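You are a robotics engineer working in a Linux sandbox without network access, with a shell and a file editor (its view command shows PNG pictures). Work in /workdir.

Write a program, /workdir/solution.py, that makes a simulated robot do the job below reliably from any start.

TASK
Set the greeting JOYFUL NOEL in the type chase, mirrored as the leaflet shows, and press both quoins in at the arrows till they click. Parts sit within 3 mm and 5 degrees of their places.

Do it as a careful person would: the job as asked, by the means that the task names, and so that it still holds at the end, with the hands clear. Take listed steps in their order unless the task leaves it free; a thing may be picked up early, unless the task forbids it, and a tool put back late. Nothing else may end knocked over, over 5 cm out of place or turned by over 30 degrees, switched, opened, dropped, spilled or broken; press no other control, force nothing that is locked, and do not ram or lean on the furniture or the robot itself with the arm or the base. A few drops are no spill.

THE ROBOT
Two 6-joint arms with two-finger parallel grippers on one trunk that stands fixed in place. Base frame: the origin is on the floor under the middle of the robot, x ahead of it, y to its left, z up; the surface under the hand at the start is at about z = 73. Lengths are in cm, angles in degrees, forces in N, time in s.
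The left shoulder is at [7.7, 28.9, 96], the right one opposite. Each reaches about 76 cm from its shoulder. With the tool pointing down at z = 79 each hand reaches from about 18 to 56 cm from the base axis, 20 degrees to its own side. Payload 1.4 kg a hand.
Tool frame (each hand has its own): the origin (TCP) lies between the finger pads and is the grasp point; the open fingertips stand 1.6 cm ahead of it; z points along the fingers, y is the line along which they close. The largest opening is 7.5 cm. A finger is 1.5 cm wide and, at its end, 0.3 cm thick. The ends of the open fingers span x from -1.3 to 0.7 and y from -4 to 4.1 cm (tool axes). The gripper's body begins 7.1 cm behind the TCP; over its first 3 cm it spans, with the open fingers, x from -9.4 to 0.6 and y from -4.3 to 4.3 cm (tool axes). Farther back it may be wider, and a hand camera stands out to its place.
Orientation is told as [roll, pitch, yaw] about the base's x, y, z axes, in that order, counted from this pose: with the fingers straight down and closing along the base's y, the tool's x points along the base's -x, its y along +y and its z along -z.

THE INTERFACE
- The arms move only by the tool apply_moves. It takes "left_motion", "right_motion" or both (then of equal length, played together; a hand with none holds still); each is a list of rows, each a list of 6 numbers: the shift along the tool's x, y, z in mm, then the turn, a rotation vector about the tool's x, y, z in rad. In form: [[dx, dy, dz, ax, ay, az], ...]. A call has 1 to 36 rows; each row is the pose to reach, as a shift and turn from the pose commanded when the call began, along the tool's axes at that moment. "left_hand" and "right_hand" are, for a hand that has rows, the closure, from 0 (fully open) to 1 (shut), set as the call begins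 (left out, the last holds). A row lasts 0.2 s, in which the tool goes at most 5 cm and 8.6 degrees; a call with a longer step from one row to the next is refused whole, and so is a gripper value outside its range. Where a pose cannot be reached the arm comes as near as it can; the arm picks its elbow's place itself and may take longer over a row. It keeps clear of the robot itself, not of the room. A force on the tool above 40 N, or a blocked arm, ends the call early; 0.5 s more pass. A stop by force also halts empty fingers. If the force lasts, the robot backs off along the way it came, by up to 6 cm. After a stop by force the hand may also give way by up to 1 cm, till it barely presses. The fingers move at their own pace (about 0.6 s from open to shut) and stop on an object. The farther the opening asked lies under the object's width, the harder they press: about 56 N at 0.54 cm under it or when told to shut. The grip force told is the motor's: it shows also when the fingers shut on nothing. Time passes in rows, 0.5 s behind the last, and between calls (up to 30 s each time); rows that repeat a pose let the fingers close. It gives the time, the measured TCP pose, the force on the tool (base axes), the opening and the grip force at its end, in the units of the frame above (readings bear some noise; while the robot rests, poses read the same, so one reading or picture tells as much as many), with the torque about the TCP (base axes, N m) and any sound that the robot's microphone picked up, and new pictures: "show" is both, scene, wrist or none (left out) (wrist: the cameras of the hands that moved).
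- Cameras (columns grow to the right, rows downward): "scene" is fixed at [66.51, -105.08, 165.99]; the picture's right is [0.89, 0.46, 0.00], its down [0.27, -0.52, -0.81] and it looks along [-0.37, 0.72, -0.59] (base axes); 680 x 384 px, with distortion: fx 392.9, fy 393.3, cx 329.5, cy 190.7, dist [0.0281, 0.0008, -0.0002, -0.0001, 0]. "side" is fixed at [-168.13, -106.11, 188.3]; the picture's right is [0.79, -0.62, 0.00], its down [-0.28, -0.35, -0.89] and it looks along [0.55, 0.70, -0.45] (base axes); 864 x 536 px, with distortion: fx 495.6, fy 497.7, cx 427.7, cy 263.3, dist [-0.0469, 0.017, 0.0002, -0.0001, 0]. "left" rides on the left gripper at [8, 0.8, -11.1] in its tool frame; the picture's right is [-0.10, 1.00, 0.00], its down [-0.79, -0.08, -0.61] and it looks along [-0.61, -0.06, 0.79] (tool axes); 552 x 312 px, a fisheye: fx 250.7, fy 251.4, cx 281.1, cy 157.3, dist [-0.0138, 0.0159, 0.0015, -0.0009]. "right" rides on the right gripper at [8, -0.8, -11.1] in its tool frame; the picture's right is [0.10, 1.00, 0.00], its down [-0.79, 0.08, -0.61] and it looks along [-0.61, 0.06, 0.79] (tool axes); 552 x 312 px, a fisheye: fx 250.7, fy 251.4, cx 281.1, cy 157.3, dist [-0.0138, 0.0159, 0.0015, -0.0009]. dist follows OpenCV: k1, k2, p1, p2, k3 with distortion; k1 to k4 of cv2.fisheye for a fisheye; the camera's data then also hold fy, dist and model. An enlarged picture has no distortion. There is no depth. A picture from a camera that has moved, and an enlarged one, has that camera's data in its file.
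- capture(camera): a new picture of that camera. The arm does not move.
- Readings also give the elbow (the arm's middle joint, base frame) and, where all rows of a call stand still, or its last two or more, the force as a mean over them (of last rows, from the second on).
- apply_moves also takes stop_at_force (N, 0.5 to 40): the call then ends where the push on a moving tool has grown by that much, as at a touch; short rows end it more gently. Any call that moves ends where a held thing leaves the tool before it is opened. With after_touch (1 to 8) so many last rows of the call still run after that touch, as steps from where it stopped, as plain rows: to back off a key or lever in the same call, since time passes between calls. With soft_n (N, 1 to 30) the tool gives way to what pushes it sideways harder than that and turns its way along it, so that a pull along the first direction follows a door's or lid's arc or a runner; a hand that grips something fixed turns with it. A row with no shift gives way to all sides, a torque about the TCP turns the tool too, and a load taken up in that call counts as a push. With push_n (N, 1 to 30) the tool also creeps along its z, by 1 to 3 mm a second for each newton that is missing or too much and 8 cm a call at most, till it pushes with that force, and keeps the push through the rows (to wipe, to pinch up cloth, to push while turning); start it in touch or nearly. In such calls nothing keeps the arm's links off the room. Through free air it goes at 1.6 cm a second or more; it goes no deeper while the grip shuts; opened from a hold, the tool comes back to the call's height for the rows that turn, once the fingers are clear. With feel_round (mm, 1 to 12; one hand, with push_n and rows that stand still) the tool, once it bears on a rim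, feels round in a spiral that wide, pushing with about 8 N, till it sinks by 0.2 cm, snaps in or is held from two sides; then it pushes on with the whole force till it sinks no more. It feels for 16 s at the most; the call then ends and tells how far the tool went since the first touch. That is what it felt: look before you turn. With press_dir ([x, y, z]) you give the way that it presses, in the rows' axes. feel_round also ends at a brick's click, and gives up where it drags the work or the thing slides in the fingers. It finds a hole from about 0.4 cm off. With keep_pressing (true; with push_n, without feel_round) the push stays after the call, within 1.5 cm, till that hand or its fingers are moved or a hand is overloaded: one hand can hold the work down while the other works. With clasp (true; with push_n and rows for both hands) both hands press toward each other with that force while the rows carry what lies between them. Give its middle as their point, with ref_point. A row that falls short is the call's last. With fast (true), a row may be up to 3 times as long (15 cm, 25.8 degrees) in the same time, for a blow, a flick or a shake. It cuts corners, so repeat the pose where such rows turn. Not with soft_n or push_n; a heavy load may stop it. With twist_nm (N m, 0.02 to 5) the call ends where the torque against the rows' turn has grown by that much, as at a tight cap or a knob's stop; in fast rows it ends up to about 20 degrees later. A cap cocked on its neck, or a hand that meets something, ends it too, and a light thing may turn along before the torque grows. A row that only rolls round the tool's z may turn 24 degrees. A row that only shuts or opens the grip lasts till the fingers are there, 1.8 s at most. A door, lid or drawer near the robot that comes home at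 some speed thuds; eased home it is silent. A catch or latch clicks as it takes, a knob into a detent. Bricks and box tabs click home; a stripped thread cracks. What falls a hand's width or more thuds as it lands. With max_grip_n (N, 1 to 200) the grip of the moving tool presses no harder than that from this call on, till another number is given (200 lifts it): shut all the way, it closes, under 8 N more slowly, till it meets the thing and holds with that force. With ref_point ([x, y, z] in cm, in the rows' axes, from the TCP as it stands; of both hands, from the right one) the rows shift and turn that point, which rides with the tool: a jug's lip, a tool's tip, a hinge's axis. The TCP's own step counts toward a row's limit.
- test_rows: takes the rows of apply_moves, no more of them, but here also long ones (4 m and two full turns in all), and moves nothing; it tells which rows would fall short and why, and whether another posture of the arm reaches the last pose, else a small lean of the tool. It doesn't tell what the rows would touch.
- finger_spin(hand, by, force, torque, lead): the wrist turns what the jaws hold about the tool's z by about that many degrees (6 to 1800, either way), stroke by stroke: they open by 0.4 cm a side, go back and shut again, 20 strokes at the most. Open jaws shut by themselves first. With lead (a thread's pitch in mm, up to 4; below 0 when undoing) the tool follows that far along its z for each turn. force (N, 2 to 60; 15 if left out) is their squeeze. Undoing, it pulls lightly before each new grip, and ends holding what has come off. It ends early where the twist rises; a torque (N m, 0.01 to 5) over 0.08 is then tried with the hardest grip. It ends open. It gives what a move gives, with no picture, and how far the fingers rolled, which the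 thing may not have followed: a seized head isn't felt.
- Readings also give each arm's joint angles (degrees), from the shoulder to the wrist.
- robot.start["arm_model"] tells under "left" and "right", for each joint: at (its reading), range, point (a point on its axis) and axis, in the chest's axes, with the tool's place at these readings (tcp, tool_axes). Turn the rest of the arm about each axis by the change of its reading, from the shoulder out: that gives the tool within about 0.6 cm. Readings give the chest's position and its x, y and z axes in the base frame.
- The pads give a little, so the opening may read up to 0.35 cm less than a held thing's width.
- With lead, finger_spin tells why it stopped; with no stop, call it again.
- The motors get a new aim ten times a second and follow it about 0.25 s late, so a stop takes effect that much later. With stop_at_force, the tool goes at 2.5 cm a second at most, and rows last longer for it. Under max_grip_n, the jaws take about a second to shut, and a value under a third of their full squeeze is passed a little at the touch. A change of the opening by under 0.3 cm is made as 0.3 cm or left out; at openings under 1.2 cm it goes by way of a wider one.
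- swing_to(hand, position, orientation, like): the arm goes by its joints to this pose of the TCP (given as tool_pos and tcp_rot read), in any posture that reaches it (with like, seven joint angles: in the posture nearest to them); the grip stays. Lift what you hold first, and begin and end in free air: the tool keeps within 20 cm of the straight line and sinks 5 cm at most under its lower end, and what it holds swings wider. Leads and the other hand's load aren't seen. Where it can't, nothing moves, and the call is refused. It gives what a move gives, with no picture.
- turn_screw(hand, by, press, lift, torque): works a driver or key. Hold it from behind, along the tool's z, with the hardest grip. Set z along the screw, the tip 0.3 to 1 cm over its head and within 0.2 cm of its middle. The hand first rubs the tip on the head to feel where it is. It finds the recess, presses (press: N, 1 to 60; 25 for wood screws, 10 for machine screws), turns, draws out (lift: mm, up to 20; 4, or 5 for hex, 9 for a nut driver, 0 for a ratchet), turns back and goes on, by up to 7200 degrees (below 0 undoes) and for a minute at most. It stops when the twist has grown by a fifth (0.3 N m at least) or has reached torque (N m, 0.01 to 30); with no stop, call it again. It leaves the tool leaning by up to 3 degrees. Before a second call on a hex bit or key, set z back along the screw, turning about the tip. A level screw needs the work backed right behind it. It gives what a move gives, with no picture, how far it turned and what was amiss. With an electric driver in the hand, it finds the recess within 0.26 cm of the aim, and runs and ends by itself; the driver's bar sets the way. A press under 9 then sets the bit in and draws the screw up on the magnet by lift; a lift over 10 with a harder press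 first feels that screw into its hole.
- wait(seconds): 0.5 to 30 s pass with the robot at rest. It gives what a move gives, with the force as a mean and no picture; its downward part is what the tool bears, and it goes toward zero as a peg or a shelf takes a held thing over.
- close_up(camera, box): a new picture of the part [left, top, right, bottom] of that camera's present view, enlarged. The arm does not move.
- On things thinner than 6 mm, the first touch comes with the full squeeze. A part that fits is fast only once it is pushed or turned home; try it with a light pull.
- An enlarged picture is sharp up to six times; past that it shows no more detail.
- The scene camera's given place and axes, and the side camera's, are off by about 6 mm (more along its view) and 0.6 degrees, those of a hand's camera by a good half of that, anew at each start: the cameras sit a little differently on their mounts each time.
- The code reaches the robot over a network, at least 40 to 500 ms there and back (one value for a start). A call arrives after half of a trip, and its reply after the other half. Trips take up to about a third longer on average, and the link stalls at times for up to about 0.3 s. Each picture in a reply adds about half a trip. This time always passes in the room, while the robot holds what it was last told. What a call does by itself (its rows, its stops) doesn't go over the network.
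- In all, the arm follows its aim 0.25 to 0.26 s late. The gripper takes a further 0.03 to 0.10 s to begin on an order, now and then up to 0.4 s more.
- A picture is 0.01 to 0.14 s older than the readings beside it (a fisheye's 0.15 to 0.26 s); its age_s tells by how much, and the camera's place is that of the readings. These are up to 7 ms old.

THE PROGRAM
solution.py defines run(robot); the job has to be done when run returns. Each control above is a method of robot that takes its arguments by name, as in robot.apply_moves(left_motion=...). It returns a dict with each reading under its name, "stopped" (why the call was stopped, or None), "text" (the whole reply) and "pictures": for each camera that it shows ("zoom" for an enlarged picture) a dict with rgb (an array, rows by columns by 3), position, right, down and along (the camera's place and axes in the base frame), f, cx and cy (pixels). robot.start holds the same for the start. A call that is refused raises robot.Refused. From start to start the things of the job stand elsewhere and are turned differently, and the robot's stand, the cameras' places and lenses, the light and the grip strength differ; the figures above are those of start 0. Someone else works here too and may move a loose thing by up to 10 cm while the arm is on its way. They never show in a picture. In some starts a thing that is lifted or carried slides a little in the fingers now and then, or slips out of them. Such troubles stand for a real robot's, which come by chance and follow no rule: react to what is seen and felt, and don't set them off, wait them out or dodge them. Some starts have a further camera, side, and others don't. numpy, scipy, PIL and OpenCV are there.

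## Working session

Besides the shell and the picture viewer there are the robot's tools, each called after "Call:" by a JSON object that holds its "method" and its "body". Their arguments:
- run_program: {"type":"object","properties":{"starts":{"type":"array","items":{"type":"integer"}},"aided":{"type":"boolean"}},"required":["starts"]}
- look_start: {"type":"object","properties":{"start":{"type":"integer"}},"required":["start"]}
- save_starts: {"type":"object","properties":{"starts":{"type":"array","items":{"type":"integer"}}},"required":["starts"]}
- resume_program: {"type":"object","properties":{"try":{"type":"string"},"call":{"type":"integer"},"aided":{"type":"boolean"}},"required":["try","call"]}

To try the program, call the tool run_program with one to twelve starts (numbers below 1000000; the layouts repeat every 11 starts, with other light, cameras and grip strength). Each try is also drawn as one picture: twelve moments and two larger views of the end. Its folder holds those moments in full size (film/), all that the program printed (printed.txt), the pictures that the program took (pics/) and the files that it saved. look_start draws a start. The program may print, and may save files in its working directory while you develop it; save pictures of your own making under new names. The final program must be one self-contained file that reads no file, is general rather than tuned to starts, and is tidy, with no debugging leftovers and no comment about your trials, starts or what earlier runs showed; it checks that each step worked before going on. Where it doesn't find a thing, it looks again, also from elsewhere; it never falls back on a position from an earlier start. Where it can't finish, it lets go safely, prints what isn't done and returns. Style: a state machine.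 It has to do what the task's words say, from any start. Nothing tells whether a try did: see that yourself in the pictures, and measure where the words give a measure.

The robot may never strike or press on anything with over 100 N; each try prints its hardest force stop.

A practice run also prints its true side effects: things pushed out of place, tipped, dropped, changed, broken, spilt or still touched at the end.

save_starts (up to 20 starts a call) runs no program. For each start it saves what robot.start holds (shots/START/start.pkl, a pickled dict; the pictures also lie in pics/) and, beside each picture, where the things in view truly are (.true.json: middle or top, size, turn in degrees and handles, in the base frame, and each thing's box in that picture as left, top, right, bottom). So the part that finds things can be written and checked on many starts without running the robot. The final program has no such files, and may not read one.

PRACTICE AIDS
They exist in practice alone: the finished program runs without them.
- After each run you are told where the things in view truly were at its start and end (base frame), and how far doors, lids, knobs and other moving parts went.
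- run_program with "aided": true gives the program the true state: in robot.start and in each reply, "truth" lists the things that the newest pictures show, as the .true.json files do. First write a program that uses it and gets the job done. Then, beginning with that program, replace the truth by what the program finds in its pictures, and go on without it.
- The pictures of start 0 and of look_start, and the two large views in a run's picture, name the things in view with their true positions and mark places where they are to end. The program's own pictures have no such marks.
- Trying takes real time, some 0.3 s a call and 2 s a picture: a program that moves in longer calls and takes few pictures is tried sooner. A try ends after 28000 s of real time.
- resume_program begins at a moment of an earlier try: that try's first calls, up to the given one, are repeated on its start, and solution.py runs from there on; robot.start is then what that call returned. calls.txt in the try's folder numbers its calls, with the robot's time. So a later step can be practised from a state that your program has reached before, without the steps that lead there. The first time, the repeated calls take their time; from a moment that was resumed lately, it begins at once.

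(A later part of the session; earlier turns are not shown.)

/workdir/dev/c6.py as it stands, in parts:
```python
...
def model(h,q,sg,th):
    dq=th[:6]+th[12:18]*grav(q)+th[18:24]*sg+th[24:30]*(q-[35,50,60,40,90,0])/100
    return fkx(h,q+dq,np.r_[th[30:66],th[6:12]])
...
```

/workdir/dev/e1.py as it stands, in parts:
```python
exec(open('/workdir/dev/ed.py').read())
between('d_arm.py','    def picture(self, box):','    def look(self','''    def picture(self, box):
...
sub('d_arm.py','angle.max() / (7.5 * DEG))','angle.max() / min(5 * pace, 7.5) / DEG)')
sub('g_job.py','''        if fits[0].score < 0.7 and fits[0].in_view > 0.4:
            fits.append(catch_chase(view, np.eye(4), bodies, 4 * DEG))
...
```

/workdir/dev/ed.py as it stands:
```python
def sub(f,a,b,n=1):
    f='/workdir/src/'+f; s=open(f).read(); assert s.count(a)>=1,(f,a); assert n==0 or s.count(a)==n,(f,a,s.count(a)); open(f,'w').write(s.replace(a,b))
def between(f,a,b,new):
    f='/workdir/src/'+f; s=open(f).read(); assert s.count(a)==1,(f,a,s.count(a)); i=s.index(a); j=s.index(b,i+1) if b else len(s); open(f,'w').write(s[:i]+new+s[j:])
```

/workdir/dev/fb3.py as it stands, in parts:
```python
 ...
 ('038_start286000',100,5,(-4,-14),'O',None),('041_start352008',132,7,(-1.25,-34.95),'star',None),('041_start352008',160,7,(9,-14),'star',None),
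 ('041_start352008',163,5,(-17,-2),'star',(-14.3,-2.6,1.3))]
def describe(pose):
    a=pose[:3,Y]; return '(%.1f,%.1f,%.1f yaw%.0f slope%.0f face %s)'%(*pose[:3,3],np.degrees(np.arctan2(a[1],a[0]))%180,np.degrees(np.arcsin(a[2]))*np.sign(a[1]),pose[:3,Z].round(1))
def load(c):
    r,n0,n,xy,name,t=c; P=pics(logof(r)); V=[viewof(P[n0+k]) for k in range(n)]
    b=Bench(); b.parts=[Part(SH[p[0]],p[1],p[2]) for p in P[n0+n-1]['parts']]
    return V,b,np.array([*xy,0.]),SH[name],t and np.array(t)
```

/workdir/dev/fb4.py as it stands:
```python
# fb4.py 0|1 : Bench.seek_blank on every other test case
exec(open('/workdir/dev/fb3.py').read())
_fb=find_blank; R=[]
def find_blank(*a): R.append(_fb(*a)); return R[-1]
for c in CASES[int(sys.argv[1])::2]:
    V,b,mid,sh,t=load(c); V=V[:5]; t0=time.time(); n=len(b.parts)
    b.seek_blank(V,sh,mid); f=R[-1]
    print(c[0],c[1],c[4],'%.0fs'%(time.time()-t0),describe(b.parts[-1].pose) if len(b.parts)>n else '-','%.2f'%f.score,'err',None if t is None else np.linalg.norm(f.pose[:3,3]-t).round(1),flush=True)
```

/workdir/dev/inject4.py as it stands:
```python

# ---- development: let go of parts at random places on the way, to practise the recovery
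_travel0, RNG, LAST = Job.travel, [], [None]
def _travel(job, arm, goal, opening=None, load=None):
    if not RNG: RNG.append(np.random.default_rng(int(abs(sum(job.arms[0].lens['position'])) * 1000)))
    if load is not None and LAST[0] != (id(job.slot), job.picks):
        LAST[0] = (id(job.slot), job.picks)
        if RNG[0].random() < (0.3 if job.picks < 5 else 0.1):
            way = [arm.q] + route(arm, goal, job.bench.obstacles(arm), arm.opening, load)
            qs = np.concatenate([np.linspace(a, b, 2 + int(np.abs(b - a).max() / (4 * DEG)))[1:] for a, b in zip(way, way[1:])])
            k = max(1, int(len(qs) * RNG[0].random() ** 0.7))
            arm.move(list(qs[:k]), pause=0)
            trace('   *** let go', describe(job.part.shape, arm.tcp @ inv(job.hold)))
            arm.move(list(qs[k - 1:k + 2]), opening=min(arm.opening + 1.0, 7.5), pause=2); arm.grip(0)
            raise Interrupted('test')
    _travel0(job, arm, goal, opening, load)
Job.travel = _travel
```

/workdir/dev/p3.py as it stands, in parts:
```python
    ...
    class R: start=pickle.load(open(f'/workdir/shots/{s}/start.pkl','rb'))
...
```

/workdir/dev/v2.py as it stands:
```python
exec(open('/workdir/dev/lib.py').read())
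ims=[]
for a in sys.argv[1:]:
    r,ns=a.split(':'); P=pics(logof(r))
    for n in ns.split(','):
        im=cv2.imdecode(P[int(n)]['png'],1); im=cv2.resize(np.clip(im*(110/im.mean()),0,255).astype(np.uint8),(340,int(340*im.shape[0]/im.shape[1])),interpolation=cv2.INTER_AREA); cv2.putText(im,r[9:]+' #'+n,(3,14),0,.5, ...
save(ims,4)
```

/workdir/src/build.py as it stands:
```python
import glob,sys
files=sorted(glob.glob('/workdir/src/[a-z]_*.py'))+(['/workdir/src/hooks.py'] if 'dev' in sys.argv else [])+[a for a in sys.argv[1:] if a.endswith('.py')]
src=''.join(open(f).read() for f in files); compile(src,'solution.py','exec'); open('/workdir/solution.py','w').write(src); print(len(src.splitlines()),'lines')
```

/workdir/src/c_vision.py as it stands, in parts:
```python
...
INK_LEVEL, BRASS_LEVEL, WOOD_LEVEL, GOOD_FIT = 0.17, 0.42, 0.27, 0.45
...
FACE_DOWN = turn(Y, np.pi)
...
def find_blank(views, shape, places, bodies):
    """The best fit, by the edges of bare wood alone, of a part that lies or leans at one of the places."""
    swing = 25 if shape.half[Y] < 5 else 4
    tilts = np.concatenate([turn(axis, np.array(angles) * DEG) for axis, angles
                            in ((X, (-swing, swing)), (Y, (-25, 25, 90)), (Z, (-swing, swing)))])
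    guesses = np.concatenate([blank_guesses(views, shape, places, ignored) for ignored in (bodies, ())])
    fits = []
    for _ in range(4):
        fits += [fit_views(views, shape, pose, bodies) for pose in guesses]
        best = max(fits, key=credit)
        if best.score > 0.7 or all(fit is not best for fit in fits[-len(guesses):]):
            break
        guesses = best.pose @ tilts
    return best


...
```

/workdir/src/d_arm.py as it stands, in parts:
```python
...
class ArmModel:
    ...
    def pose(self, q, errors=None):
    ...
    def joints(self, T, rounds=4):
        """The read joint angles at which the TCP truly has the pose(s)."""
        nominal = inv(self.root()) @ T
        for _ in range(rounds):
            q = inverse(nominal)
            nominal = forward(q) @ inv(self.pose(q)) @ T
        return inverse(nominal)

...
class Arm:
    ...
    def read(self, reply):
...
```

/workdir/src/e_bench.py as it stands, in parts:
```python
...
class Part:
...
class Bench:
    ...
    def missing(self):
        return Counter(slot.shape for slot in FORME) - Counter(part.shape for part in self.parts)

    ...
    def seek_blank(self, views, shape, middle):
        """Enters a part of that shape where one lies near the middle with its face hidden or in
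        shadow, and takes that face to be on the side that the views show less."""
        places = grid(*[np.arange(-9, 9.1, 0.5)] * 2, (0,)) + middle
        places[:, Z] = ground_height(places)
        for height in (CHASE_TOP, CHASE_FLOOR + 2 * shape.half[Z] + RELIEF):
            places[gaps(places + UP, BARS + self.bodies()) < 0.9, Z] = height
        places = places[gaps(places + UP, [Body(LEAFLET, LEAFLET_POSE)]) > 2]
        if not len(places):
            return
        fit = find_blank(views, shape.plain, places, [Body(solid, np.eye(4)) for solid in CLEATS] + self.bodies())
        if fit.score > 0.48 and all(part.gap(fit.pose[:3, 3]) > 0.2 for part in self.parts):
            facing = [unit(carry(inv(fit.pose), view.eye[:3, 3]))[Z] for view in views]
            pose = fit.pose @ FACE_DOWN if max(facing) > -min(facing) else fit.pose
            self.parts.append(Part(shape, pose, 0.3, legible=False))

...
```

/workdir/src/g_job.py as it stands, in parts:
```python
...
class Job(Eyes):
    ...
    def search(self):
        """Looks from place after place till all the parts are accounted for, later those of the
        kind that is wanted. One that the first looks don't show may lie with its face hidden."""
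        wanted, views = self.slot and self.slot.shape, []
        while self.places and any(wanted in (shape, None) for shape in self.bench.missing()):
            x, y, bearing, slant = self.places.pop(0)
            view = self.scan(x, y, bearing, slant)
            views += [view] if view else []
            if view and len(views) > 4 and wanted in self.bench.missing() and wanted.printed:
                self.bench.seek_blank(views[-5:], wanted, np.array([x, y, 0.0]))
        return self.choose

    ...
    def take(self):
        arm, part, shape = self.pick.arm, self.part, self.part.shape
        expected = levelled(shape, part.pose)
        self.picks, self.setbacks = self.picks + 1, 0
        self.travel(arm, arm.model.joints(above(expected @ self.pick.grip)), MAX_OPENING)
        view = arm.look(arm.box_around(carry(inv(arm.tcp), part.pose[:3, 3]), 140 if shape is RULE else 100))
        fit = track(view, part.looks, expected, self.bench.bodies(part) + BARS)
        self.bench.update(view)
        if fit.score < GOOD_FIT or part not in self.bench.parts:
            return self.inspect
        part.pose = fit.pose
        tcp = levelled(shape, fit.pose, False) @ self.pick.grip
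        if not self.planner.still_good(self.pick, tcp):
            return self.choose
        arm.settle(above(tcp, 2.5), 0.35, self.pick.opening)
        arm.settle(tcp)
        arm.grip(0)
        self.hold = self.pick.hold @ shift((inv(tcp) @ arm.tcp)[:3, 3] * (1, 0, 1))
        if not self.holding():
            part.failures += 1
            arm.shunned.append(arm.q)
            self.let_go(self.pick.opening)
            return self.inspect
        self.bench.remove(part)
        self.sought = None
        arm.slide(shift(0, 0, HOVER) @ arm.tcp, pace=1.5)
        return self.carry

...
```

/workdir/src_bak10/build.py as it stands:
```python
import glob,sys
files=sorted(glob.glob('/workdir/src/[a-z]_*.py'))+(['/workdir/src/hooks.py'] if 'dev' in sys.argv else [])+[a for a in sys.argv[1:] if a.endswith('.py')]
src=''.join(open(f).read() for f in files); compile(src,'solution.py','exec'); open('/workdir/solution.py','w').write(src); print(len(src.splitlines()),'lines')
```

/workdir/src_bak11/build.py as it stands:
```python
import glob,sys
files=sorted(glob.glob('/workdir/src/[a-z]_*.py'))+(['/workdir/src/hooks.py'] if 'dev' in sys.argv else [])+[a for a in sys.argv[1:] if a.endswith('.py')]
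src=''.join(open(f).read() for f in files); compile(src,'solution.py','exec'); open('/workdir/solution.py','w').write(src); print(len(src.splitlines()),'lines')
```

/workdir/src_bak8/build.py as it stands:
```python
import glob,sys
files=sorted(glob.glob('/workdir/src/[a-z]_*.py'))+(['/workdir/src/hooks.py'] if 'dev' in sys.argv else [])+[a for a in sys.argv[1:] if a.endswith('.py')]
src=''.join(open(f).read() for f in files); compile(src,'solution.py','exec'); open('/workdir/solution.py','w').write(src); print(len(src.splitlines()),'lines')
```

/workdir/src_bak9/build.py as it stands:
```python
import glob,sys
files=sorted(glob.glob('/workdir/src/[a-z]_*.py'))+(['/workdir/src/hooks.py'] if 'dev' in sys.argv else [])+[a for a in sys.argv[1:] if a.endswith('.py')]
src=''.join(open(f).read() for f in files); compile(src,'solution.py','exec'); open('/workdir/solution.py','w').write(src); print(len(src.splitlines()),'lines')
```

```bash
cd /workdir; grep -c "let go" runs/042_*/trace.txt | cut -d: -f2 | tr '\n' ' '; echo; grep -v "^   learn" runs/042_start374005/trace.txt | tail -62 | cut -c1-140
```

```text
14 6 7 11 5 6 
   INTERRUPTED stopped in row 5 (right hand): the held thing left the tool; the commanded pose is now the measured one open 0.0 (-22.1,-11.6
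   interrupted: stopped in row 5 (right hand): the held thing left the tool; the commanded pose is now the measured one
RECOVER t1413 #130 
DROPPED t1414 #130 
LOST t1414 #130 quoin(-22.04,-11.92,7.53|105 t90) 0.94
SEARCH t1414 #130 ['quoin']
INSPECT t1420 #131 quoin(-23.11,-10.33,0.09|62 t87) 0.51
TAKE t1430 #132 quoin(-23.00,-10.21,-0.04|62 t90) right 3.4 (-22.9,-10.0,-0.2 y74 p-35 r0) open 5.0 SKEW
   track #133 quoin s0.88 v1.00 [-0.63  0.36  2.82  0.34 -0.05  0.34]
   grip 0.00 -> 3.88 56.9
CARRY t1448 #133 
   held #134 quoin s-4.9 [ 0.64  0.73 -0.22  0.07  3.32  0.13]
CARRY t1453 #134 
   held #135 quoin s-3.6 [ 0.93  0.63  1.23  0.24 -2.03 -0.27]
CARRY t1457 #135 
   held #136 quoin s-5.2 [-0.35  1.05  0.28  0.08  1.18  0.21]
PUT_DOWN t1462 #136 quoin(-21.50,12.00,0.38|90 t5) (-21.5,12.2,0.4 y90 p50 r0) cost 1.7
   slide [ 1.46  1.95  3.06  0.53 -0.47  0.  ] part z 0.30
   grip 5.30 -> 5.28 0.1
TAKE t1471 #136 quoin(-21.35,12.22,0.35|90 t0) right 1.5 (-21.3,11.5,0.1 y90 p-0 r-0) open 6.0
   track #137 quoin s0.86 v1.00 [-5.13 -0.16  0.55 -0.24 -0.06 -1.29]
   grip 0.00 -> 3.72 57.0
CARRY t1488 #137 
   *** let go quoin(-5.22,-5.12,4.39|90 t0)
   grip 0.00 -> 0.00 44.1
   interrupted: test
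RECOVER t1494 #137 
DROPPED t1495 #137 
CHECK t1495 #137 
   track #138 quoin s0.06 v0.82 [ 2.18  3.72  5.03  1.19 -0.44 -0.64]
   track #138 quoin s0.05 v0.70 [ 2.11  7.01  2.62  1.16  2.72 -0.79]
   track #139 quoin s0.04 v0.99 [ 5.59 -2.8   3.92 -2.91  5.38  1.1 ]
   track #139 quoin s0.00 v0.92 [ 0.13  0.78  0.26 -2.66 -0.6  -0.31]
   track #140 quoin s0.11 v0.42 [-2.63  2.22 -7.49  2.67 -0.12  0.05]
   track #140 quoin s0.13 v0.54 [-0.16  5.5  -8.13  4.06 -0.4   0.44]
REJECT t1509 #140 
INSPECT t1509 #140 quoin(-3.66,-7.82,1.80|-90 t0) 0.94
LOST t1512 #141 quoin(-3.66,-7.82,1.80|-90 t0) 0.04
SEARCH t1512 #141 ['quoin']
INSPECT t1591 #154 quoin(-3.48,-11.16,0.63|-91 t17) 0.27
LOST t1618 #155 quoin(-3.48,-11.16,0.63|-91 t17) 0.04
SEARCH t1618 #155 ['quoin']
   INTERRUPTED True open 7.49 (-31.6,-18.8,11.6 y6 p2 r11) [  2.  -9. 139.  47. -13.  -3.] right hand out of reach, approached as far as the
   interrupted: True
RECOVER t1897 #197 
GET_READY t1899 #197 
SURVEY t1899 #197 
SEARCH t1899 #197 ['quoin']
   INTERRUPTED True open 7.49 (-34.2,-25.9,13.8 y8 p-6 r-6) [ -1. -11. 137.  58.   6.  -7.] right hand out of reach, approached as far as th
   interrupted: True
RECOVER t2027 #213 
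GET_READY t2028 #213 
SURVEY t2028 #213 
SEARCH t2028 #213 ['quoin']
   INTERRUPTED True open 7.49 (-34.2,39.8,14.5 y-8 p-6 r6) [  2. -14. 137.  58.  -5.   9.] left hand out of reach, approached as far as the 
   interrupted: True
RECOVER t2354 #264 
GET_READY t2356 #264 
SURVEY t2356 #264 
SEARCH t2356 #264 ['quoin']
FINISH t2359 #265 
END real 1848 s, 265 pictures, 617 moves
```

```bash
cd /workdir; grep -v "^   learn" runs/042_start385009/trace.txt | awk '/let go rule/{f=1} f' | cut -c1-140 | head -90
```

```text
   *** let go rule(-0.57,5.19,10.05|-149 t17)
   grip 0.00 -> 0.00 41.5
   interrupted: test
RECOVER t954 #81 
DROPPED t956 #81 
LOST t956 #81 rule(-0.49,3.99,12.84|-157 t13) 0.69
SEARCH t956 #81 ['rule']
INSPECT t1002 #86 rule(0.45,6.59,3.05|22 t110) 0.30
   track #87 rule s0.88 v1.00 [-0.67 -0.99  1.8   0.2  -0.06  0.18]
TAKE t1036 #87 rule(0.39,6.49,3.23|23 t69) left 7.7 (-0.2,8.7,2.5 y-65 p27 r21) open 5.7
   track #88 rule s0.87 v1.00 [ 0.34  5.31 -1.27 -1.96  6.21 -0.41]
   grip 0.00 -> 2.23 55.1
CARRY t1054 #88 
   held #89 rule s10.5 [-1.42 -0.19  3.99 -0.01 -0.23  0.58]
PUT_DOWN t1062 #89 rule(-21.50,-4.00,7.70|-120 t90) (-21.7,-4.1,10.2 y60 p-70 r1) cost 5.3
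   slide [ 0.72 -0.49  6.44 -0.72  0.22  0.21] part z 7.96
   grip 3.80 -> 3.81 0.0
INSPECT t1071 #89 rule(-21.43,-4.07,7.70|-12 t90) 0.60
TAKE t1080 #90 rule(-21.41,-4.04,7.68|-62 t90) right 2.1 (-21.6,-3.9,7.9 y149 p-45 r0) open 3.4
   track #91 rule s0.43 v1.00 [ 0.05  0.88 -0.47 -0.83 -0.15  0.27]
INSPECT t1099 #91 rule(-21.41,-4.04,7.68|-62 t90) 0.85
TAKE t1108 #92 rule(-21.36,-4.17,7.68|-102 t90) right 2.1 (-21.5,-4.1,7.9 y150 p-45 r0) open 3.4
   track #93 rule s0.20 v1.00 [-2.32  3.93 -1.51 -0.59 -0.06  0.26]
INSPECT t1121 #93 rule(-21.36,-4.17,7.68|-102 t90) 0.89
TAKE t1130 #94 rule(-21.35,-4.18,7.65|-102 t90) right 2.1 (-21.5,-4.1,7.9 y150 p-45 r0) open 3.4
   track #95 rule s0.21 v1.00 [-2.38  3.93 -1.63 -0.51 -0.06 -0.15]
INSPECT t1142 #95 rule(-21.35,-4.18,7.65|-102 t90) 0.86
TAKE t1151 #96 rule(-21.34,-4.17,7.64|-104 t90) right 2.1 (-21.5,-4.1,7.9 y150 p-45 r0) open 3.4
   track #97 rule s0.24 v1.00 [-2.34  3.85 -2.01 -0.33  0.04  0.05]
INSPECT t1164 #97 rule(-21.34,-4.17,7.64|-104 t90) 0.82
TAKE t1173 #98 rule(-21.32,-4.19,7.66|-104 t90) right 2.1 (-21.5,-4.1,7.9 y150 p-45 r0) open 3.4
   track #99 rule s0.24 v1.00 [-2.38  3.51 -3.57 -0.59  0.18 -0.41]
INSPECT t1186 #99 rule(-21.32,-4.19,7.66|-104 t90) 0.83
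TAKE t1195 #100 rule(-21.34,-4.19,7.64|-104 t90) right 2.1 (-21.5,-4.1,7.9 y150 p-45 r0) open 3.4
   track #101 rule s0.37 v1.00 [-1.3   3.16 -0.69 -0.44  0.18  0.13]
INSPECT t1207 #101 rule(-21.34,-4.19,7.64|-104 t90) 0.87
TAKE t1216 #102 rule(-21.33,-4.17,7.62|-104 t90) right 2.1 (-21.5,-4.1,7.8 y150 p-45 r0) open 3.4
   track #103 rule s0.27 v1.00 [-2.27  3.46 -2.77 -0.55  0.03  0.27]
INSPECT t1228 #103 rule(-21.33,-4.17,7.62|-104 t90) 0.85
TAKE t1238 #104 rule(-21.33,-4.20,7.62|-104 t90) right 2.1 (-21.5,-4.1,7.8 y150 p-45 r0) open 3.4
   track #105 rule s0.21 v1.00 [-2.23  3.82 -2.06 -0.48 -0.08 -0.16]
INSPECT t1250 #105 rule(-21.33,-4.20,7.62|-104 t90) 0.84
TAKE t1259 #106 rule(-21.35,-4.16,7.61|-104 t90) right 2.1 (-21.5,-4.1,7.8 y150 p-45 r0) open 3.4
   track #107 rule s0.22 v1.00 [-1.98  3.7  -2.19 -0.42 -0.1   0.17]
INSPECT t1271 #107 rule(-21.35,-4.16,7.61|-104 t90) 0.88
TAKE t1281 #108 rule(-21.32,-4.18,7.61|-105 t90) right 2.1 (-21.5,-4.1,7.8 y150 p-45 r0) open 3.4
   track #109 rule s0.23 v1.00 [-1.62  3.3  -1.7  -0.99 -0.77  0.21]
INSPECT t1293 #109 rule(-21.32,-4.18,7.61|-105 t90) 0.83
TAKE t1302 #110 rule(-21.35,-4.18,7.62|-105 t90) right 2.1 (-21.5,-4.1,7.8 y150 p-45 r0) open 3.4
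   track #111 rule s0.21 v1.00 [-2.08  3.56 -1.83 -0.69 -0.23 -0.03]
INSPECT t1314 #111 rule(-21.35,-4.18,7.62|-105 t90) 0.87
TAKE t1324 #112 rule(-21.34,-4.18,7.63|-105 t90) right 2.1 (-21.5,-4.1,7.8 y150 p-45 r0) open 3.4
   track #113 rule s0.23 v1.00 [-2.46  4.16 -1.42 -0.28 -0.11  0.07]
INSPECT t1336 #113 rule(-21.34,-4.18,7.63|-105 t90) 0.86
TAKE t1345 #114 rule(-21.34,-4.18,7.61|-108 t90) right 2.1 (-21.5,-4.1,7.8 y150 p-45 r0) open 3.4
   track #115 rule s0.16 v1.00 [-2.4   3.9  -1.35 -0.42 -0.05 -0.14]
INSPECT t1357 #115 rule(-21.34,-4.18,7.61|-108 t90) 0.83
TAKE t1366 #116 rule(-21.32,-4.16,7.61|-108 t90) right 2.1 (-21.5,-4.1,7.8 y149 p-45 r0) open 3.4
   track #117 rule s0.21 v1.00 [-2.79  4.02 -2.23 -0.37  0.04  0.1 ]
INSPECT t1378 #117 rule(-21.32,-4.16,7.61|-108 t90) 0.91
TAKE t1387 #118 rule(-21.33,-4.19,7.61|-106 t90) right 2.1 (-21.5,-4.1,7.8 y149 p-45 r0) open 3.4
   track #119 rule s0.23 v1.00 [-2.28  3.74 -2.45 -0.51  0.03  0.02]
INSPECT t1399 #119 rule(-21.33,-4.19,7.61|-106 t90) 0.87
TAKE t1409 #120 rule(-21.37,-4.15,7.63|-107 t90) right 2.1 (-21.6,-4.0,7.8 y150 p-45 r0) open 3.4
   track #121 rule s0.32 v1.00 [-0.27  1.42 -1.03 -1.27 -0.35 -0.06]
INSPECT t1421 #121 rule(-21.37,-4.15,7.63|-107 t90) 0.88
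TAKE t1430 #122 rule(-21.35,-4.18,7.60|-106 t90) right 2.1 (-21.5,-4.1,7.8 y150 p-45 r0) open 3.4
   track #123 rule s0.25 v1.00 [-1.76  3.2  -5.87 -0.27  0.34 -0.97]
INSPECT t1442 #123 rule(-21.35,-4.18,7.60|-106 t90) 0.86
TAKE t1451 #124 rule(-21.37,-4.17,7.59|-106 t90) right 2.1 (-21.5,-4.1,7.8 y150 p-45 r0) open 3.4
   track #125 rule s0.25 v1.00 [ 0.39  1.24 -1.08 -1.57 -0.82 -0.18]
INSPECT t1463 #125 rule(-21.37,-4.17,7.59|-106 t90) 0.88
TAKE t1472 #126 rule(-21.35,-4.16,7.59|-107 t90) right 2.1 (-21.5,-4.1,7.8 y150 p-45 r0) open 3.4
   track #127 rule s0.19 v1.00 [-2.33  3.62 -2.01 -0.41 -0.06  0.02]
INSPECT t1485 #127 rule(-21.35,-4.16,7.59|-107 t90) 0.86
TAKE t1494 #128 rule(-21.38,-4.14,7.62|-109 t90) right 2.1 (-21.6,-4.0,7.8 y149 p-45 r0) open 3.4
   track #129 rule s0.20 v1.00 [-2.55  3.95 -1.73 -0.29 -0.03  0.26]
INSPECT t1506 #129 rule(-21.38,-4.14,7.62|-109 t90) 0.90
FINISH t1516 #130 
END real 1266 s, 130 pictures, 329 moves
```

```bash
cd /workdir; for f in runs/0{37,38,41,42}_*/trace.txt; do awk -v r=$(basename $(dirname $f)) '/^TAKE/{t=$0; g=""} /^   grip 0.00/{if(g=="")g=$4} /^CARRY/{c=1} /^TAKE/{c=0} /INTERRUPTED.*left the tool/{print r, (c?"carry":"lift"), g, t}' $f; done | cut -c1-150; echo; for f in runs/0{34,37,38,41,42}_*/trace.txt; do awk '/^TAKE/{split($4,a,"("); k=a[1]} /^   grip 0.00/{if(k!=""){print (k=="quoin"||k=="rule")?k:"block", sprintf("%.1f",$4); k=""}}' $f; done | sort | uniq -c | awk '$1>3' | tr '\n' ';'; sed -n 282,290p src/c_vision.py
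```

```text
037_start121000 carry 3.70 TAKE t477 #54 quoin(3.47,-20.95,0.69|-129 t91) right 2.4 (3.2,-21.2,0.7 y51 p51 r-0) open 6.0
037_start121000 lift 2.44 TAKE t873 #85 O(11.02,8.47,0.98|-173 t0) left 3.7 (10.9,9.1,1.2 y-59 p50 r0) open 4.8 SKEW
037_start220009 lift 1.48 TAKE t576 #59 quoin(-21.47,-4.10,0.35|-45 t0) right 4.4 (-21.5,-4.1,1.0 y45 p30 r0) open 3.8
037_start220009 carry 1.48 TAKE t606 #62 quoin(-23.26,-4.90,0.22|138 t0) right 4.4 (-23.3,-4.9,0.9 y48 p30 r0) open 3.8
037_start220009 lift 1.50 TAKE t698 #72 quoin(-21.66,-19.98,0.35|30 t0) right 4.4 (-21.7,-19.9,1.0 y-60 p30 r-0) open 3.8
037_start231010 carry 3.70 TAKE t514 #60 quoin(-25.93,28.11,-0.10|75 t90) left 3.4 (-26.0,27.9,0.0 y75 p-35 r-0) open 6.0
038_start275007 carry 2.39 TAKE t2525 #214 quoin(7.07,-16.67,0.78|-57 t90) right 4.9 (7.0,-16.7,0.6 y33 p45 r-0) open 4.7
038_start286000 lift 3.76 TAKE t462 #58 Y(3.77,-3.92,1.57|90 t177) right 5.4 (3.7,-4.0,2.0 y78 p52 r-2) open 7.2 SKEW
041_start275007 carry 3.75 TAKE t360 #50 L(3.81,6.28,1.65|-88 t90) left 3.5 (3.8,5.5,1.7 y92 p-30 r-0) open 7.2
042_start374005 lift 1.06 TAKE t970 #95 rule(8.14,20.20,0.88|-28 t1) right 3.0 (5.6,15.4,1.3 y62 p45 r-1) open 3.4
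042_start374005 lift 3.72 TAKE t1395 #129 quoin(-21.67,-12.01,-0.10|105 t90) right 2.4 (-21.8,-11.6,-0.0 y105 p-35 r0) open 6.0

    481 block 2.5;    199 block 3.7;      6 block 3.8;      6 block 4.8;     11 quoin 1.5;     17 quoin 2.4;    128 quoin 3.7;     46 rule 1.1;def seated(view, shape, poses, anchor, pixel):
    """The attitudes, each set on the ground with the shape's anchor point on the pixel's ray."""
    ground = np.where(lean_of(poses) < DEG, ground_height(view.point_at(pixel, 1.2)), TABLE_TOP)
    arm = carry(poses, anchor)
    height = ground - lowest_point(shape, poses) + arm[:, Z]
    return shift(view.point_at(pixel, height) - arm) @ poses


def distinct_best(poses, scores, count):
```

```bash
cd /workdir; cat > /tmp/e.py <<'E'
exec(open('/workdir/dev/ed.py').read())
sub('e_bench.py','''            pose = fit.pose @ FACE_DOWN if max(facing) > -min(facing) else fit.pose
            self.parts.append(Part(shape, pose, 0.3, legible=False))''','''            pose = fit.pose @ FACE_DOWN if shape.printed and max(facing) > -min(facing) else fit.pose
            self.parts.append(Part(shape, pose, 0.3, legible=not shape.printed))''')
sub('g_job.py',"if view and len(views) > 4 and wanted in self.bench.missing() and wanted.printed:","if view and len(views) > 4 and wanted in self.bench.missing():")
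sub('g_job.py','''        if fit.score < GOOD_FIT or part not in self.bench.parts:
            return self.inspect
''','''        if fit.score < GOOD_FIT or part not in self.bench.parts:
            arm.shunned.append(arm.model.joints(expected @ self.pick.grip))
            return self.inspect
''')
E
python /tmp/e.py; python src/build.py dev > /dev/null; sed -i "s|^ ('041_start352008',163,5,(-17,-2),'star',(-14.3,-2.6,1.3))\]| ('041_start352008',163,5,(-17,-2),'star',(-14.3,-2.6,1.3))]|" dev/fb3.py; cat > /tmp/t.py <<'E'
exec(open('/workdir/dev/fb3.py').read())
_fb=find_blank; R=[]
def find_blank(*a): R.append(_fb(*a)); return R[-1]
for c in [('042_start374005',142+k,5,(-3.66,-7.82),'quoin',(-4.8,-5.5,4.0)) for k in (0,1,2)]:
    V,b,mid,sh,t=load(c); t0=time.time(); n=len(b.parts)
    b.seek_blank(V,sh,mid); f=R[-1]
    print(c[0],c[1],c[4],'%.0fs'%(time.time()-t0),describe(f.pose),'%.2f'%f.score,'err',None if t is None else np.linalg.norm(f.pose[:3,3]-t).round(1),flush=True)
E
python /tmp/t.py; python dev/v2.py 042_start374005:138,141,142,144
```

```text
042_start374005 142 quoin 7s (-4.9,-5.6,4.6 yaw38 slope10 face [ 0.1  0.1 -1. ]) 0.44 err 0.6
042_start374005 143 quoin 7s (-4.9,-5.6,4.6 yaw38 slope9 face [ 0.1  0.1 -1. ]) 0.48 err 0.6
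042_start374005 144 quoin 7s (-4.9,-5.6,4.6 yaw37 slope9 face [ 0.1  0.1 -1. ]) 0.54 err 0.6
```

View /workdir/dev/m.png

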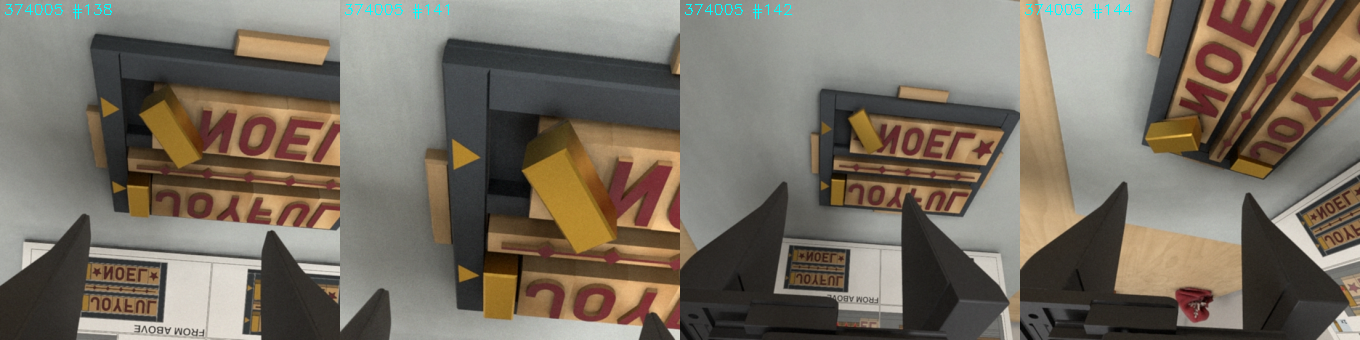

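```bash
cd /workdir; cat > /tmp/e.py <<'E'
exec(open('/workdir/dev/ed.py').read())
sub('c_vision.py','(Y, (-25, 25, 90))','(Y, (-25, 25, -90, 90, 180))')
E
python /tmp/e.py; python src/build.py dev > /dev/null; python /tmp/t.py
```

```text
042_start374005 142 quoin 12s (-4.9,-5.6,4.0 yaw38 slope9 face [-0.1 -0.1  1. ]) 0.67 err 0.1
042_start374005 143 quoin 11s (-4.9,-5.6,4.0 yaw37 slope10 face [-0.1 -0.1  1. ]) 0.67 err 0.1
042_start374005 144 quoin 8s (-4.9,-5.5,4.0 yaw38 slope9 face [-0.1 -0.1  1. ]) 0.71 err 0.1
```

```bash
cd /workdir; (python dev/fb4.py 0 > /tmp/o0 2>&1 &  python dev/fb4.py 1 > /tmp/o1 2>&1; wait); cat /tmp/o0 /tmp/o1 | awk '{print $3,$(NF-2),$NF}' | tr '\n' ';'; python src/build.py dev dev/inject4.py; python -c "import ast;ast.parse(open('solution.py').read())"; cp -r src src_bak12
```

```text
F 0.69 0.1;rule 0.81 0.1;star 0.74 0.1;E 0.70 0.0;N 0.65 0.2;U 0.71 0.2;O 0.31 None;star 0.47 None;J 0.82 0.1;rule 0.68 0.5;E 0.76 0.2;N 0.78 0.2;J 0.76 0.1;F 0.63 0.3;star 0.11 None;star 0.75 0.1;2221 lines
```

Call:
{"method": "run_program", "body": {"starts": [374005,385009,396003,407010,418001,429006], "aided": true}}

```text
start 374005: the program ran to its end; ended at 1374 s after 721 calls; force stops 0; side effects: none; picture: runs/043_start374005/film.png
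truly, at the start (base frame, cm): letter j type block middle [40.6, 14.1, 75.1], turned -154.0 degrees; letter o type block middle [40.8, -29.2, 75.1], turned -5.0 degrees; letter y type block middle [41.9, -1.0, 75.1], turned -34.0 degrees; letter f type block middle [39.9, -13.0, 75.1], turned 58.0 degrees; letter u type block middle [67.2, -29.4, 75.1], turned -4.0 degrees; letter l type block middle [41.6, -21.5, 75.1], turned 82.0 degrees; star type block middle [55.6, -36.2, 75.1], turned -77.0 degrees; letter n type block middle [40.4, 22.1, 75.1], turned -176.0 degrees; letter o type block middle [40.2, -36.7, 75.1], turned -96.0 degrees; letter e type block middle [42.8, 5.8, 75.1], turned 13.0 degrees; letter l type block middle [67.5, -36.5, 75.1], turned 148.0 degrees; star type block middle [52.2, 23.1, 75.1], turned -86.0 degrees; ornament rule middle [62.6, 13.5, 75.1], turned 62.0 degrees; brass quoin middle [65.0, -21.7, 74.7], turned 165.0 degrees; brass quoin middle [60.6, -39.8, 74.4], turned -90.0 degrees; type chase middle [54.7, -7.0, 74.7], turned -90.0 degrees
truly, at the end (base frame, cm): letter j type block middle [58.4, -12.5, 75.6], turned -90.0 degrees; letter o type block middle [51.1, -7.3, 75.6], turned -90.0 degrees; letter y type block middle [58.4, -7.3, 75.6], turned -90.0 degrees; letter f type block middle [58.4, -4.7, 75.6], turned -90.0 degrees; letter u type block middle [58.4, -2.2, 75.6], turned -90.0 degrees; letter l type block middle [58.4, 0.4, 75.6], turned -90.0 degrees; star type block middle [51.1, -12.5, 75.6], turned -90.0 degrees; letter n type block middle [51.1, -9.9, 75.6], turned -90.0 degrees; letter o type block middle [58.4, -9.9, 75.6], turned -90.0 degrees; letter e type block middle [51.1, -4.7, 75.6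], turned -90.0 degrees; letter l type block middle [51.1, -2.2, 75.6], turned -90.0 degrees; star type block middle [51.1, 0.4, 75.6], turned -90.0 degrees; ornament rule middle [54.7, -6.9, 75.6], turned 90.0 degrees; brass quoin middle [58.4, -14.8, 75.7], turned -89.0 degrees; brass quoin middle [51.1, -14.8, 75.7], turned -89.0 degrees
The forme is set and locked.

start 385009: the program ran to its end; ended at 2079 s after 890 calls; force stops 0; side effects: none; picture: runs/043_start385009/film.png
truly, at the start (base frame, cm): letter j type block middle [45.1, 20.0, 75.1], turned 8.0 degrees; letter o type block middle [68.1, -28.0, 75.1], turned 15.0 degrees; letter y type block middle [55.4, 26.5, 75.1], turned -164.0 degrees; letter f type block middle [54.3, -26.5, 75.1], turned 151.0 degrees; letter u type block middle [66.3, 2.5, 75.1], turned -115.0 degrees; letter l type block middle [40.4, 29.4, 75.1], turned 10.0 degrees; star type block middle [42.6, -36.9, 74.3], turned -151.0 degrees; letter n type block middle [53.6, 15.4, 75.1], turned 30.0 degrees; letter o type block middle [39.0, -25.4, 74.9], turned -71.0 degrees; letter e type block middle [40.3, 7.5, 75.1], turned -166.0 degrees; letter l type block middle [44.0, 1.6, 75.1], turned 67.0 degrees; star type block middle [39.1, 20.5, 74.9], turned -149.0 degrees; ornament rule middle [62.4, 18.2, 75.1], turned 68.0 degrees; brass quoin middle [65.1, -11.2, 74.7], turned -25.0 degrees; brass quoin middle [67.8, -19.0, 74.7], turned 176.0 degrees; type chase middle [54.7, -2.0, 74.7], turned -90.0 degrees
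truly, at the end (base frame, cm): letter j type block middle [58.4, -7.5, 75.6], turned -90.0 degrees; letter o type block middle [51.1, -2.3, 75.6], turned 90.0 degrees; letter y type block middle [58.4, -2.3, 75.6], turned -90.0 degrees; letter f type block middle [58.4, 0.3, 75.6], turned -90.0 degrees; letter u type block middle [58.4, 2.9, 75.6], turned -90.0 degrees; letter l type block middle [58.4, 5.4, 75.6], turned -90.0 degrees; star type block middle [51.1, -7.5, 75.6], turned -90.0 degrees; letter n type block middle [51.1, -4.9, 75.6], turned 90.0 degrees; letter o type block middle [58.4, -4.9, 75.6], turned 90.0 degrees; letter e type block middle [51.1, 0.3, 75.6], turned -90.0 degrees; letter l type block middle [51.1, 2.8, 75.6], turned -90.0 degrees; star type block middle [51.1, 5.4, 75.6], turned -90.0 degrees; ornament rule middle [54.7, -1.9, 75.6], turned 90.0 degrees; brass quoin middle [58.4, -9.8, 75.7], turned 91.0 degrees; brass quoin middle [51.1, -9.8, 75.7], turned -90.0 degrees
The forme is set and locked.

start 396003: the program ran to its end; ended at 1628 s after 808 calls; force stops 0; side effects: none; picture: runs/043_start396003/film.png
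truly, at the start (base frame, cm): letter j type block middle [47.1, 23.8, 75.1], turned -82.0 degrees; letter o type block middle [49.0, -18.9, 75.1], turned 30.0 degrees; letter y type block middle [43.0, 11.4, 75.1], turned -9.0 degrees; letter f type block middle [48.6, -25.1, 75.1], turned -71.0 degrees; letter u type block middle [66.2, -2.9, 75.1], turned 36.0 degrees; letter l type block middle [65.1, 26.8, 75.1], turned -176.0 degrees; star type block middle [43.3, -8.2, 75.1], turned -43.0 degrees; letter n type block middle [40.0, 30.4, 75.1], turned 111.0 degrees; letter o type block middle [41.9, -25.1, 75.1], turned 48.0 degrees; letter e type block middle [43.0, 3.2, 75.1], turned -31.0 degrees; letter l type block middle [58.5, -27.8, 75.1], turned 104.0 degrees; star type block middle [47.6, 35.7, 74.9], turned 168.0 degrees; ornament rule middle [60.7, 25.5, 75.1], turned -90.0 degrees; brass quoin middle [66.0, -13.7, 74.7], turned 58.0 degrees; brass quoin middle [64.0, -27.5, 74.7], turned 170.0 degrees; type chase middle [54.7, 3.0, 74.7], turned -90.0 degrees
truly, at the end (base frame, cm): letter j type block middle [58.3, -2.6, 75.6], turned -91.0 degrees; letter o type block middle [58.3, 0.0, 75.6], turned 90.0 degrees; letter y type block middle [58.4, 2.6, 75.6], turned -90.0 degrees; letter f type block middle [58.4, 5.2, 75.6], turned -90.0 degrees; letter u type block middle [58.4, 7.8, 75.6], turned -90.0 degrees; letter l type block middle [51.0, 7.8, 75.6], turned -90.0 degrees; star type block middle [51.0, 10.4, 75.6], turned -90.0 degrees; letter n type block middle [51.1, 0.0, 75.6], turned 90.0 degrees; letter o type block middle [51.1, 2.6, 75.6], turned 90.0 degrees; letter e type block middle [51.0, 5.2, 75.6], turned -90.0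 degrees; letter l type block middle [58.3, 10.4, 75.6], turned -90.0 degrees; star type block middle [51.1, -2.5, 75.6], turned -90.0 degrees; ornament rule middle [54.8, 2.9, 75.6], turned -90.0 degrees; brass quoin middle [51.1, -4.8, 75.7], turned 91.0 degrees; brass quoin middle [58.3, -4.9, 75.7], turned -89.0 degrees
The forme is set and locked.

start 407010: the program ran to its end; ended at 1962 s after 871 calls; force stops 0; side effects: none; picture: runs/043_start407010/film.png
truly, at the start (base frame, cm): letter j type block middle [49.1, 14.5, 75.1], turned -120.0 degrees; letter o type block middle [48.0, -28.0, 75.1], turned -147.0 degrees; letter y type block middle [39.9, -5.6, 75.1], turned -13.0 degrees; letter f type block middle [60.9, -37.4, 75.1], turned -60.0 degrees; letter u type block middle [38.5, -24.8, 74.7], turned 105.0 degrees; letter l type block middle [42.6, 1.6, 75.1], turned -135.0 degrees; star type block middle [53.7, -25.3, 75.1], turned -123.0 degrees; letter n type block middle [45.9, 26.0, 74.8], turned 37.0 degrees; letter o type block middle [45.4, -34.1, 75.1], turned -4.0 degrees; letter e type block middle [52.0, 20.9, 75.1], turned 69.0 degrees; letter l type block middle [49.8, -39.7, 74.8], turned 174.0 degrees; star type block middle [55.3, 6.7, 75.1], turned 91.0 degrees; ornament rule middle [60.7, 15.5, 75.1], turned -90.0 degrees; brass quoin middle [62.0, -20.3, 74.7], turned -92.0 degrees; brass quoin middle [60.6, -29.5, 74.7], turned -170.0 degrees; type chase middle [54.7, -7.0, 74.7], turned -90.0 degrees
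truly, at the end (base frame, cm): letter j type block middle [58.4, -12.5, 75.6], turned -90.0 degrees; letter o type block middle [51.0, -7.3, 75.6], turned -90.0 degrees; letter y type block middle [58.3, -7.3, 75.6], turned -90.0 degrees; letter f type block middle [58.4, -4.7, 75.6], turned -90.0 degrees; letter u type block middle [58.4, -2.2, 75.6], turned -90.0 degrees; letter l type block middle [51.1, -2.2, 75.6], turned -90.0 degrees; star type block middle [51.1, 0.4, 75.6], turned -90.0 degrees; letter n type block middle [51.1, -9.9, 75.6], turned 90.0 degrees; letter o type block middle [58.4, -9.9, 75.6], turned -90.0 degrees; letter e type block middle [51.1, -4.7, 75.6], turned -90.0 degrees; letter l type block middle [58.4, 0.4, 75.6], turned -90.0 degrees; star type block middle [51.1, -12.5, 75.6], turned -90.0 degrees; ornament rule middle [54.7, -6.9, 75.6], turned 90.0 degrees; brass quoin middle [51.1, -14.8, 75.7], turned -90.0 degrees; brass quoin middle [58.4, -14.8, 75.7], turned 90.0 degrees
The forme is set and locked.

start 418001: the program ran to its end; ended at 1278 s after 666 calls; force stops 0; side effects: none; picture: runs/043_start418001/film.png
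truly, at the start (base frame, cm): letter j type block middle [39.0, 3.8, 74.9], turned -52.0 degrees; letter o type block middle [45.1, -10.5, 75.1], turned -178.0 degrees; letter y type block middle [46.9, 21.1, 75.1], turned -87.0 degrees; letter f type block middle [54.6, -22.7, 75.1], turned -29.0 degrees; letter u type block middle [46.1, -21.9, 75.1], turned 65.0 degrees; letter l type block middle [42.0, 12.5, 75.1], turned -62.0 degrees; star type block middle [38.4, -28.4, 74.6], turned 0.0 degrees; letter n type block middle [42.1, -2.4, 75.1], turned -118.0 degrees; letter o type block middle [62.2, -35.7, 74.7], turned 28.0 degrees; letter e type block middle [43.6, 31.2, 74.7], turned 163.0 degrees; letter l type block middle [63.2, -22.0, 75.1], turned -108.0 degrees; star type block middle [69.8, 24.2, 75.1], turned -110.0 degrees; ornament rule middle [57.8, 27.2, 75.1], turned -64.0 degrees; brass quoin middle [66.6, -9.9, 74.7], turned -162.0 degrees; brass quoin middle [66.4, -27.9, 74.7], turned 109.0 degrees; type chase middle [54.7, -2.0, 74.7], turned -90.0 degrees
truly, at the end (base frame, cm): letter j type block middle [58.4, -7.5, 75.6], turned -90.0 degrees; letter o type block middle [51.1, -2.3, 75.6], turned -90.0 degrees; letter y type block middle [58.4, -2.3, 75.6], turned -90.0 degrees; letter f type block middle [58.4, 0.3, 75.6], turned -90.0 degrees; letter u type block middle [58.4, 2.9, 75.6], turned -90.0 degrees; letter l type block middle [58.4, 5.4, 75.6], turned -90.0 degrees; star type block middle [51.1, -7.5, 75.6], turned -90.0 degrees; letter n type block middle [51.1, -4.9, 75.6], turned -90.0 degrees; letter o type block middle [58.4, -4.9, 75.6], turned 90.0 degrees; letter e type block middle [51.1, 0.3, 75.6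], turned -90.0 degrees; letter l type block middle [51.1, 2.9, 75.6], turned -90.0 degrees; star type block middle [51.1, 5.5, 75.6], turned -90.0 degrees; ornament rule middle [54.7, -1.9, 75.6], turned -90.0 degrees; brass quoin middle [58.4, -9.8, 75.7], turned -90.0 degrees; brass quoin middle [51.1, -9.8, 75.7], turned -90.0 degrees
The forme is set and locked.

start 429006: the program ran to its end; ended at 1953 s after 958 calls; force stops 0; side effects: none; picture: runs/043_start429006/film.png
truly, at the start (base frame, cm): letter j type block middle [65.8, 32.1, 75.1], turned 34.0 degrees; letter o type block middle [42.0, -7.3, 75.1], turned -60.0 degrees; letter y type block middle [65.9, 0.4, 75.1], turned 53.0 degrees; letter f type block middle [36.9, 2.5, 74.3], turned -11.0 degrees; letter u type block middle [43.0, 9.3, 75.1], turned -83.0 degrees; letter l type block middle [55.2, 26.3, 75.1], turned -117.0 degrees; star type block middle [46.2, -26.9, 75.1], turned -114.0 degrees; letter n type block middle [65.3, 6.2, 75.1], turned -92.0 degrees; letter o type block middle [56.6, -30.2, 74.7], turned 152.0 degrees; letter e type block middle [36.4, 29.7, 74.3], turned -18.0 degrees; letter l type block middle [38.6, -12.6, 74.7], turned 93.0 degrees; star type block middle [64.8, 23.6, 75.1], turned 80.0 degrees; ornament rule middle [50.4, 34.9, 75.1], turned 6.0 degrees; brass quoin middle [66.9, -18.4, 74.7], turned 139.0 degrees; brass quoin middle [64.2, -25.4, 74.7], turned -145.0 degrees; type chase middle [54.7, 3.0, 74.7], turned -90.0 degrees
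truly, at the end (base frame, cm): letter j type block middle [58.3, -2.5, 75.6], turned -90.0 degrees; letter o type block middle [51.1, 2.7, 75.6], turned -90.0 degrees; letter y type block middle [58.4, 2.7, 75.6], turned -90.0 degrees; letter f type block middle [58.3, 5.3, 75.6], turned -90.0 degrees; letter u type block middle [58.4, 7.8, 75.6], turned -90.0 degrees; letter l type block middle [58.3, 10.4, 75.6], turned -90.0 degrees; star type block middle [51.0, 10.4, 75.6], turned -90.0 degrees; letter n type block middle [51.0, 0.1, 75.6], turned -90.0 degrees; letter o type block middle [58.3, 0.1, 75.6], turned 90.0 degrees; letter e type block middle [51.1, 5.2, 75.6], turned -90.0 degrees; letter l type block middle [51.0, 7.8, 75.6], turned -90.0 degrees; star type block middle [51.1, -2.5, 75.6], turned -90.0 degrees; ornament rule middle [54.7, 3.0, 75.6], turned -90.0 degrees; brass quoin middle [51.1, -4.8, 75.6], turned 89.0 degrees; brass quoin middle [58.3, -4.8, 75.6], turned -89.0 degrees
The forme is set and locked.
```

```bash
cd /workdir; grep -c "let go" runs/043_*/trace.txt | cut -d: -f2 | tr '\n' ' '; echo; grep -h "INTERRUPTED\|Error" runs/04[23]_*/trace.txt | grep -v "left the tool" | cut -c1-130 | sort | uniq | head; python src/build.py; awk 'length>115{print FILENAME": "FNR": "length}' solution.py; python -m pyflakes solution.py 2>&1 | head; python - <<'E'
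import re,ast
s=open('/workdir/solution.py').read(); t=ast.parse(s)
names=set()
for n in ast.walk(t):
    if isinstance(n,(ast.FunctionDef,ast.ClassDef)): names.add(n.name)
    if isinstance(n,ast.Name) and isinstance(n.ctx,ast.Store): names.add(n.id)
    if isinstance(n,ast.Attribute) and isinstance(n.ctx,ast.Store): names.add(n.attr)
    if isinstance(n,ast.alias): names.add(n.asname or n.name)
print('unused:',[n for n in names if len(re.findall(r'\b'+re.escape(n)+r'\b',s))<2])
print(re.findall(r'.*(?:open\(|pickle|truth|trace|print\().*',s))
E
sed -n 1,60p solution.py
```

```text
4 10 10 10 2 10 
   INTERRUPTED True open 7.49 (-31.6,-18.8,11.6 y6 p2 r11) [  2.  -9. 139.  47. -13.  -3.] right hand out of reach, approached as 
   INTERRUPTED True open 7.49 (-34.2,-25.9,13.8 y8 p-6 r-6) [ -1. -11. 137.  58.   6.  -7.] right hand out of reach, approached as
   INTERRUPTED True open 7.49 (-34.2,39.8,14.5 y-8 p-6 r6) [  2. -14. 137.  58.  -5.   9.] left hand out of reach, approached as f
   INTERRUPTED stopped in row 9 (left hand): the arm was blocked (hand on something outside); the commanded pose is now the measur
2101 lines
python3.13: No module named pyflakes
unused: []
['        print("Not done: " + undone if undone else "The forme is set and locked.")']
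"""Sets JOYFUL NOEL, mirrored, in the type chase and locks both rows with the quoins.

Lengths are in cm and angles in radians. Poses are 4x4 matrices. Unless said otherwise they are
in the work frame: origin at the middle of the chase on the slab, x from the near row to the far
row, y away from the arrows, z up. A part's frame lies at the middle of its body, with x across
it, y towards the top of its letter and z towards its printing face.
"""
import contextlib
import itertools
from collections import Counter, namedtuple

import cv2
import numpy as np
from scipy.cluster.hierarchy import fclusterdata
from scipy.spatial import ConvexHull
from scipy.spatial.transform import Rotation

# ------------------------------------------------------------------------------------ geometry

DEG = np.pi / 180
X, Y, Z = 0, 1, 2
UP = np.array([0.0, 0.0, 1.0])


def shift(*offset):
    """The pose(s) of a pure translation, given as three numbers or as an array of vectors."""
    offset = np.asarray(offset if len(offset) == 3 else offset[0], float)
    T = np.tile(np.eye(4), offset.shape[:-1] + (1, 1))
    T[..., :3, 3] = offset
    return T


def turn(axis, angle):
    """The pose(s) of a pure rotation about a coordinate axis."""
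    angle = np.asarray(angle, float)
    T = np.tile(np.eye(4), angle.shape + (1, 1))
    i, j = (axis + 1) % 3, (axis + 2) % 3
    T[..., i, i] = T[..., j, j] = np.cos(angle)
    T[..., j, i] = np.sin(angle)
    T[..., i, j] = -np.sin(angle)
    return T


def frame(R, p=(0, 0, 0)):
    T = np.tile(np.eye(4), np.shape(R)[:-2] + (1, 1))
    T[..., :3, :3] = R
    T[..., :3, 3] = p
    return T


def inv(T):
    R = np.swapaxes(T[..., :3, :3], -1, -2)
    return frame(R, -(R @ T[..., :3, 3:])[..., 0])


def carry(T, points):
    """Points of a frame, or of many frames, in the frame's parent."""
    points = np.asarray(points, float)
    if points.ndim == 1:
        return T[..., :3, :3] @ points + T[..., :3, 3]
```

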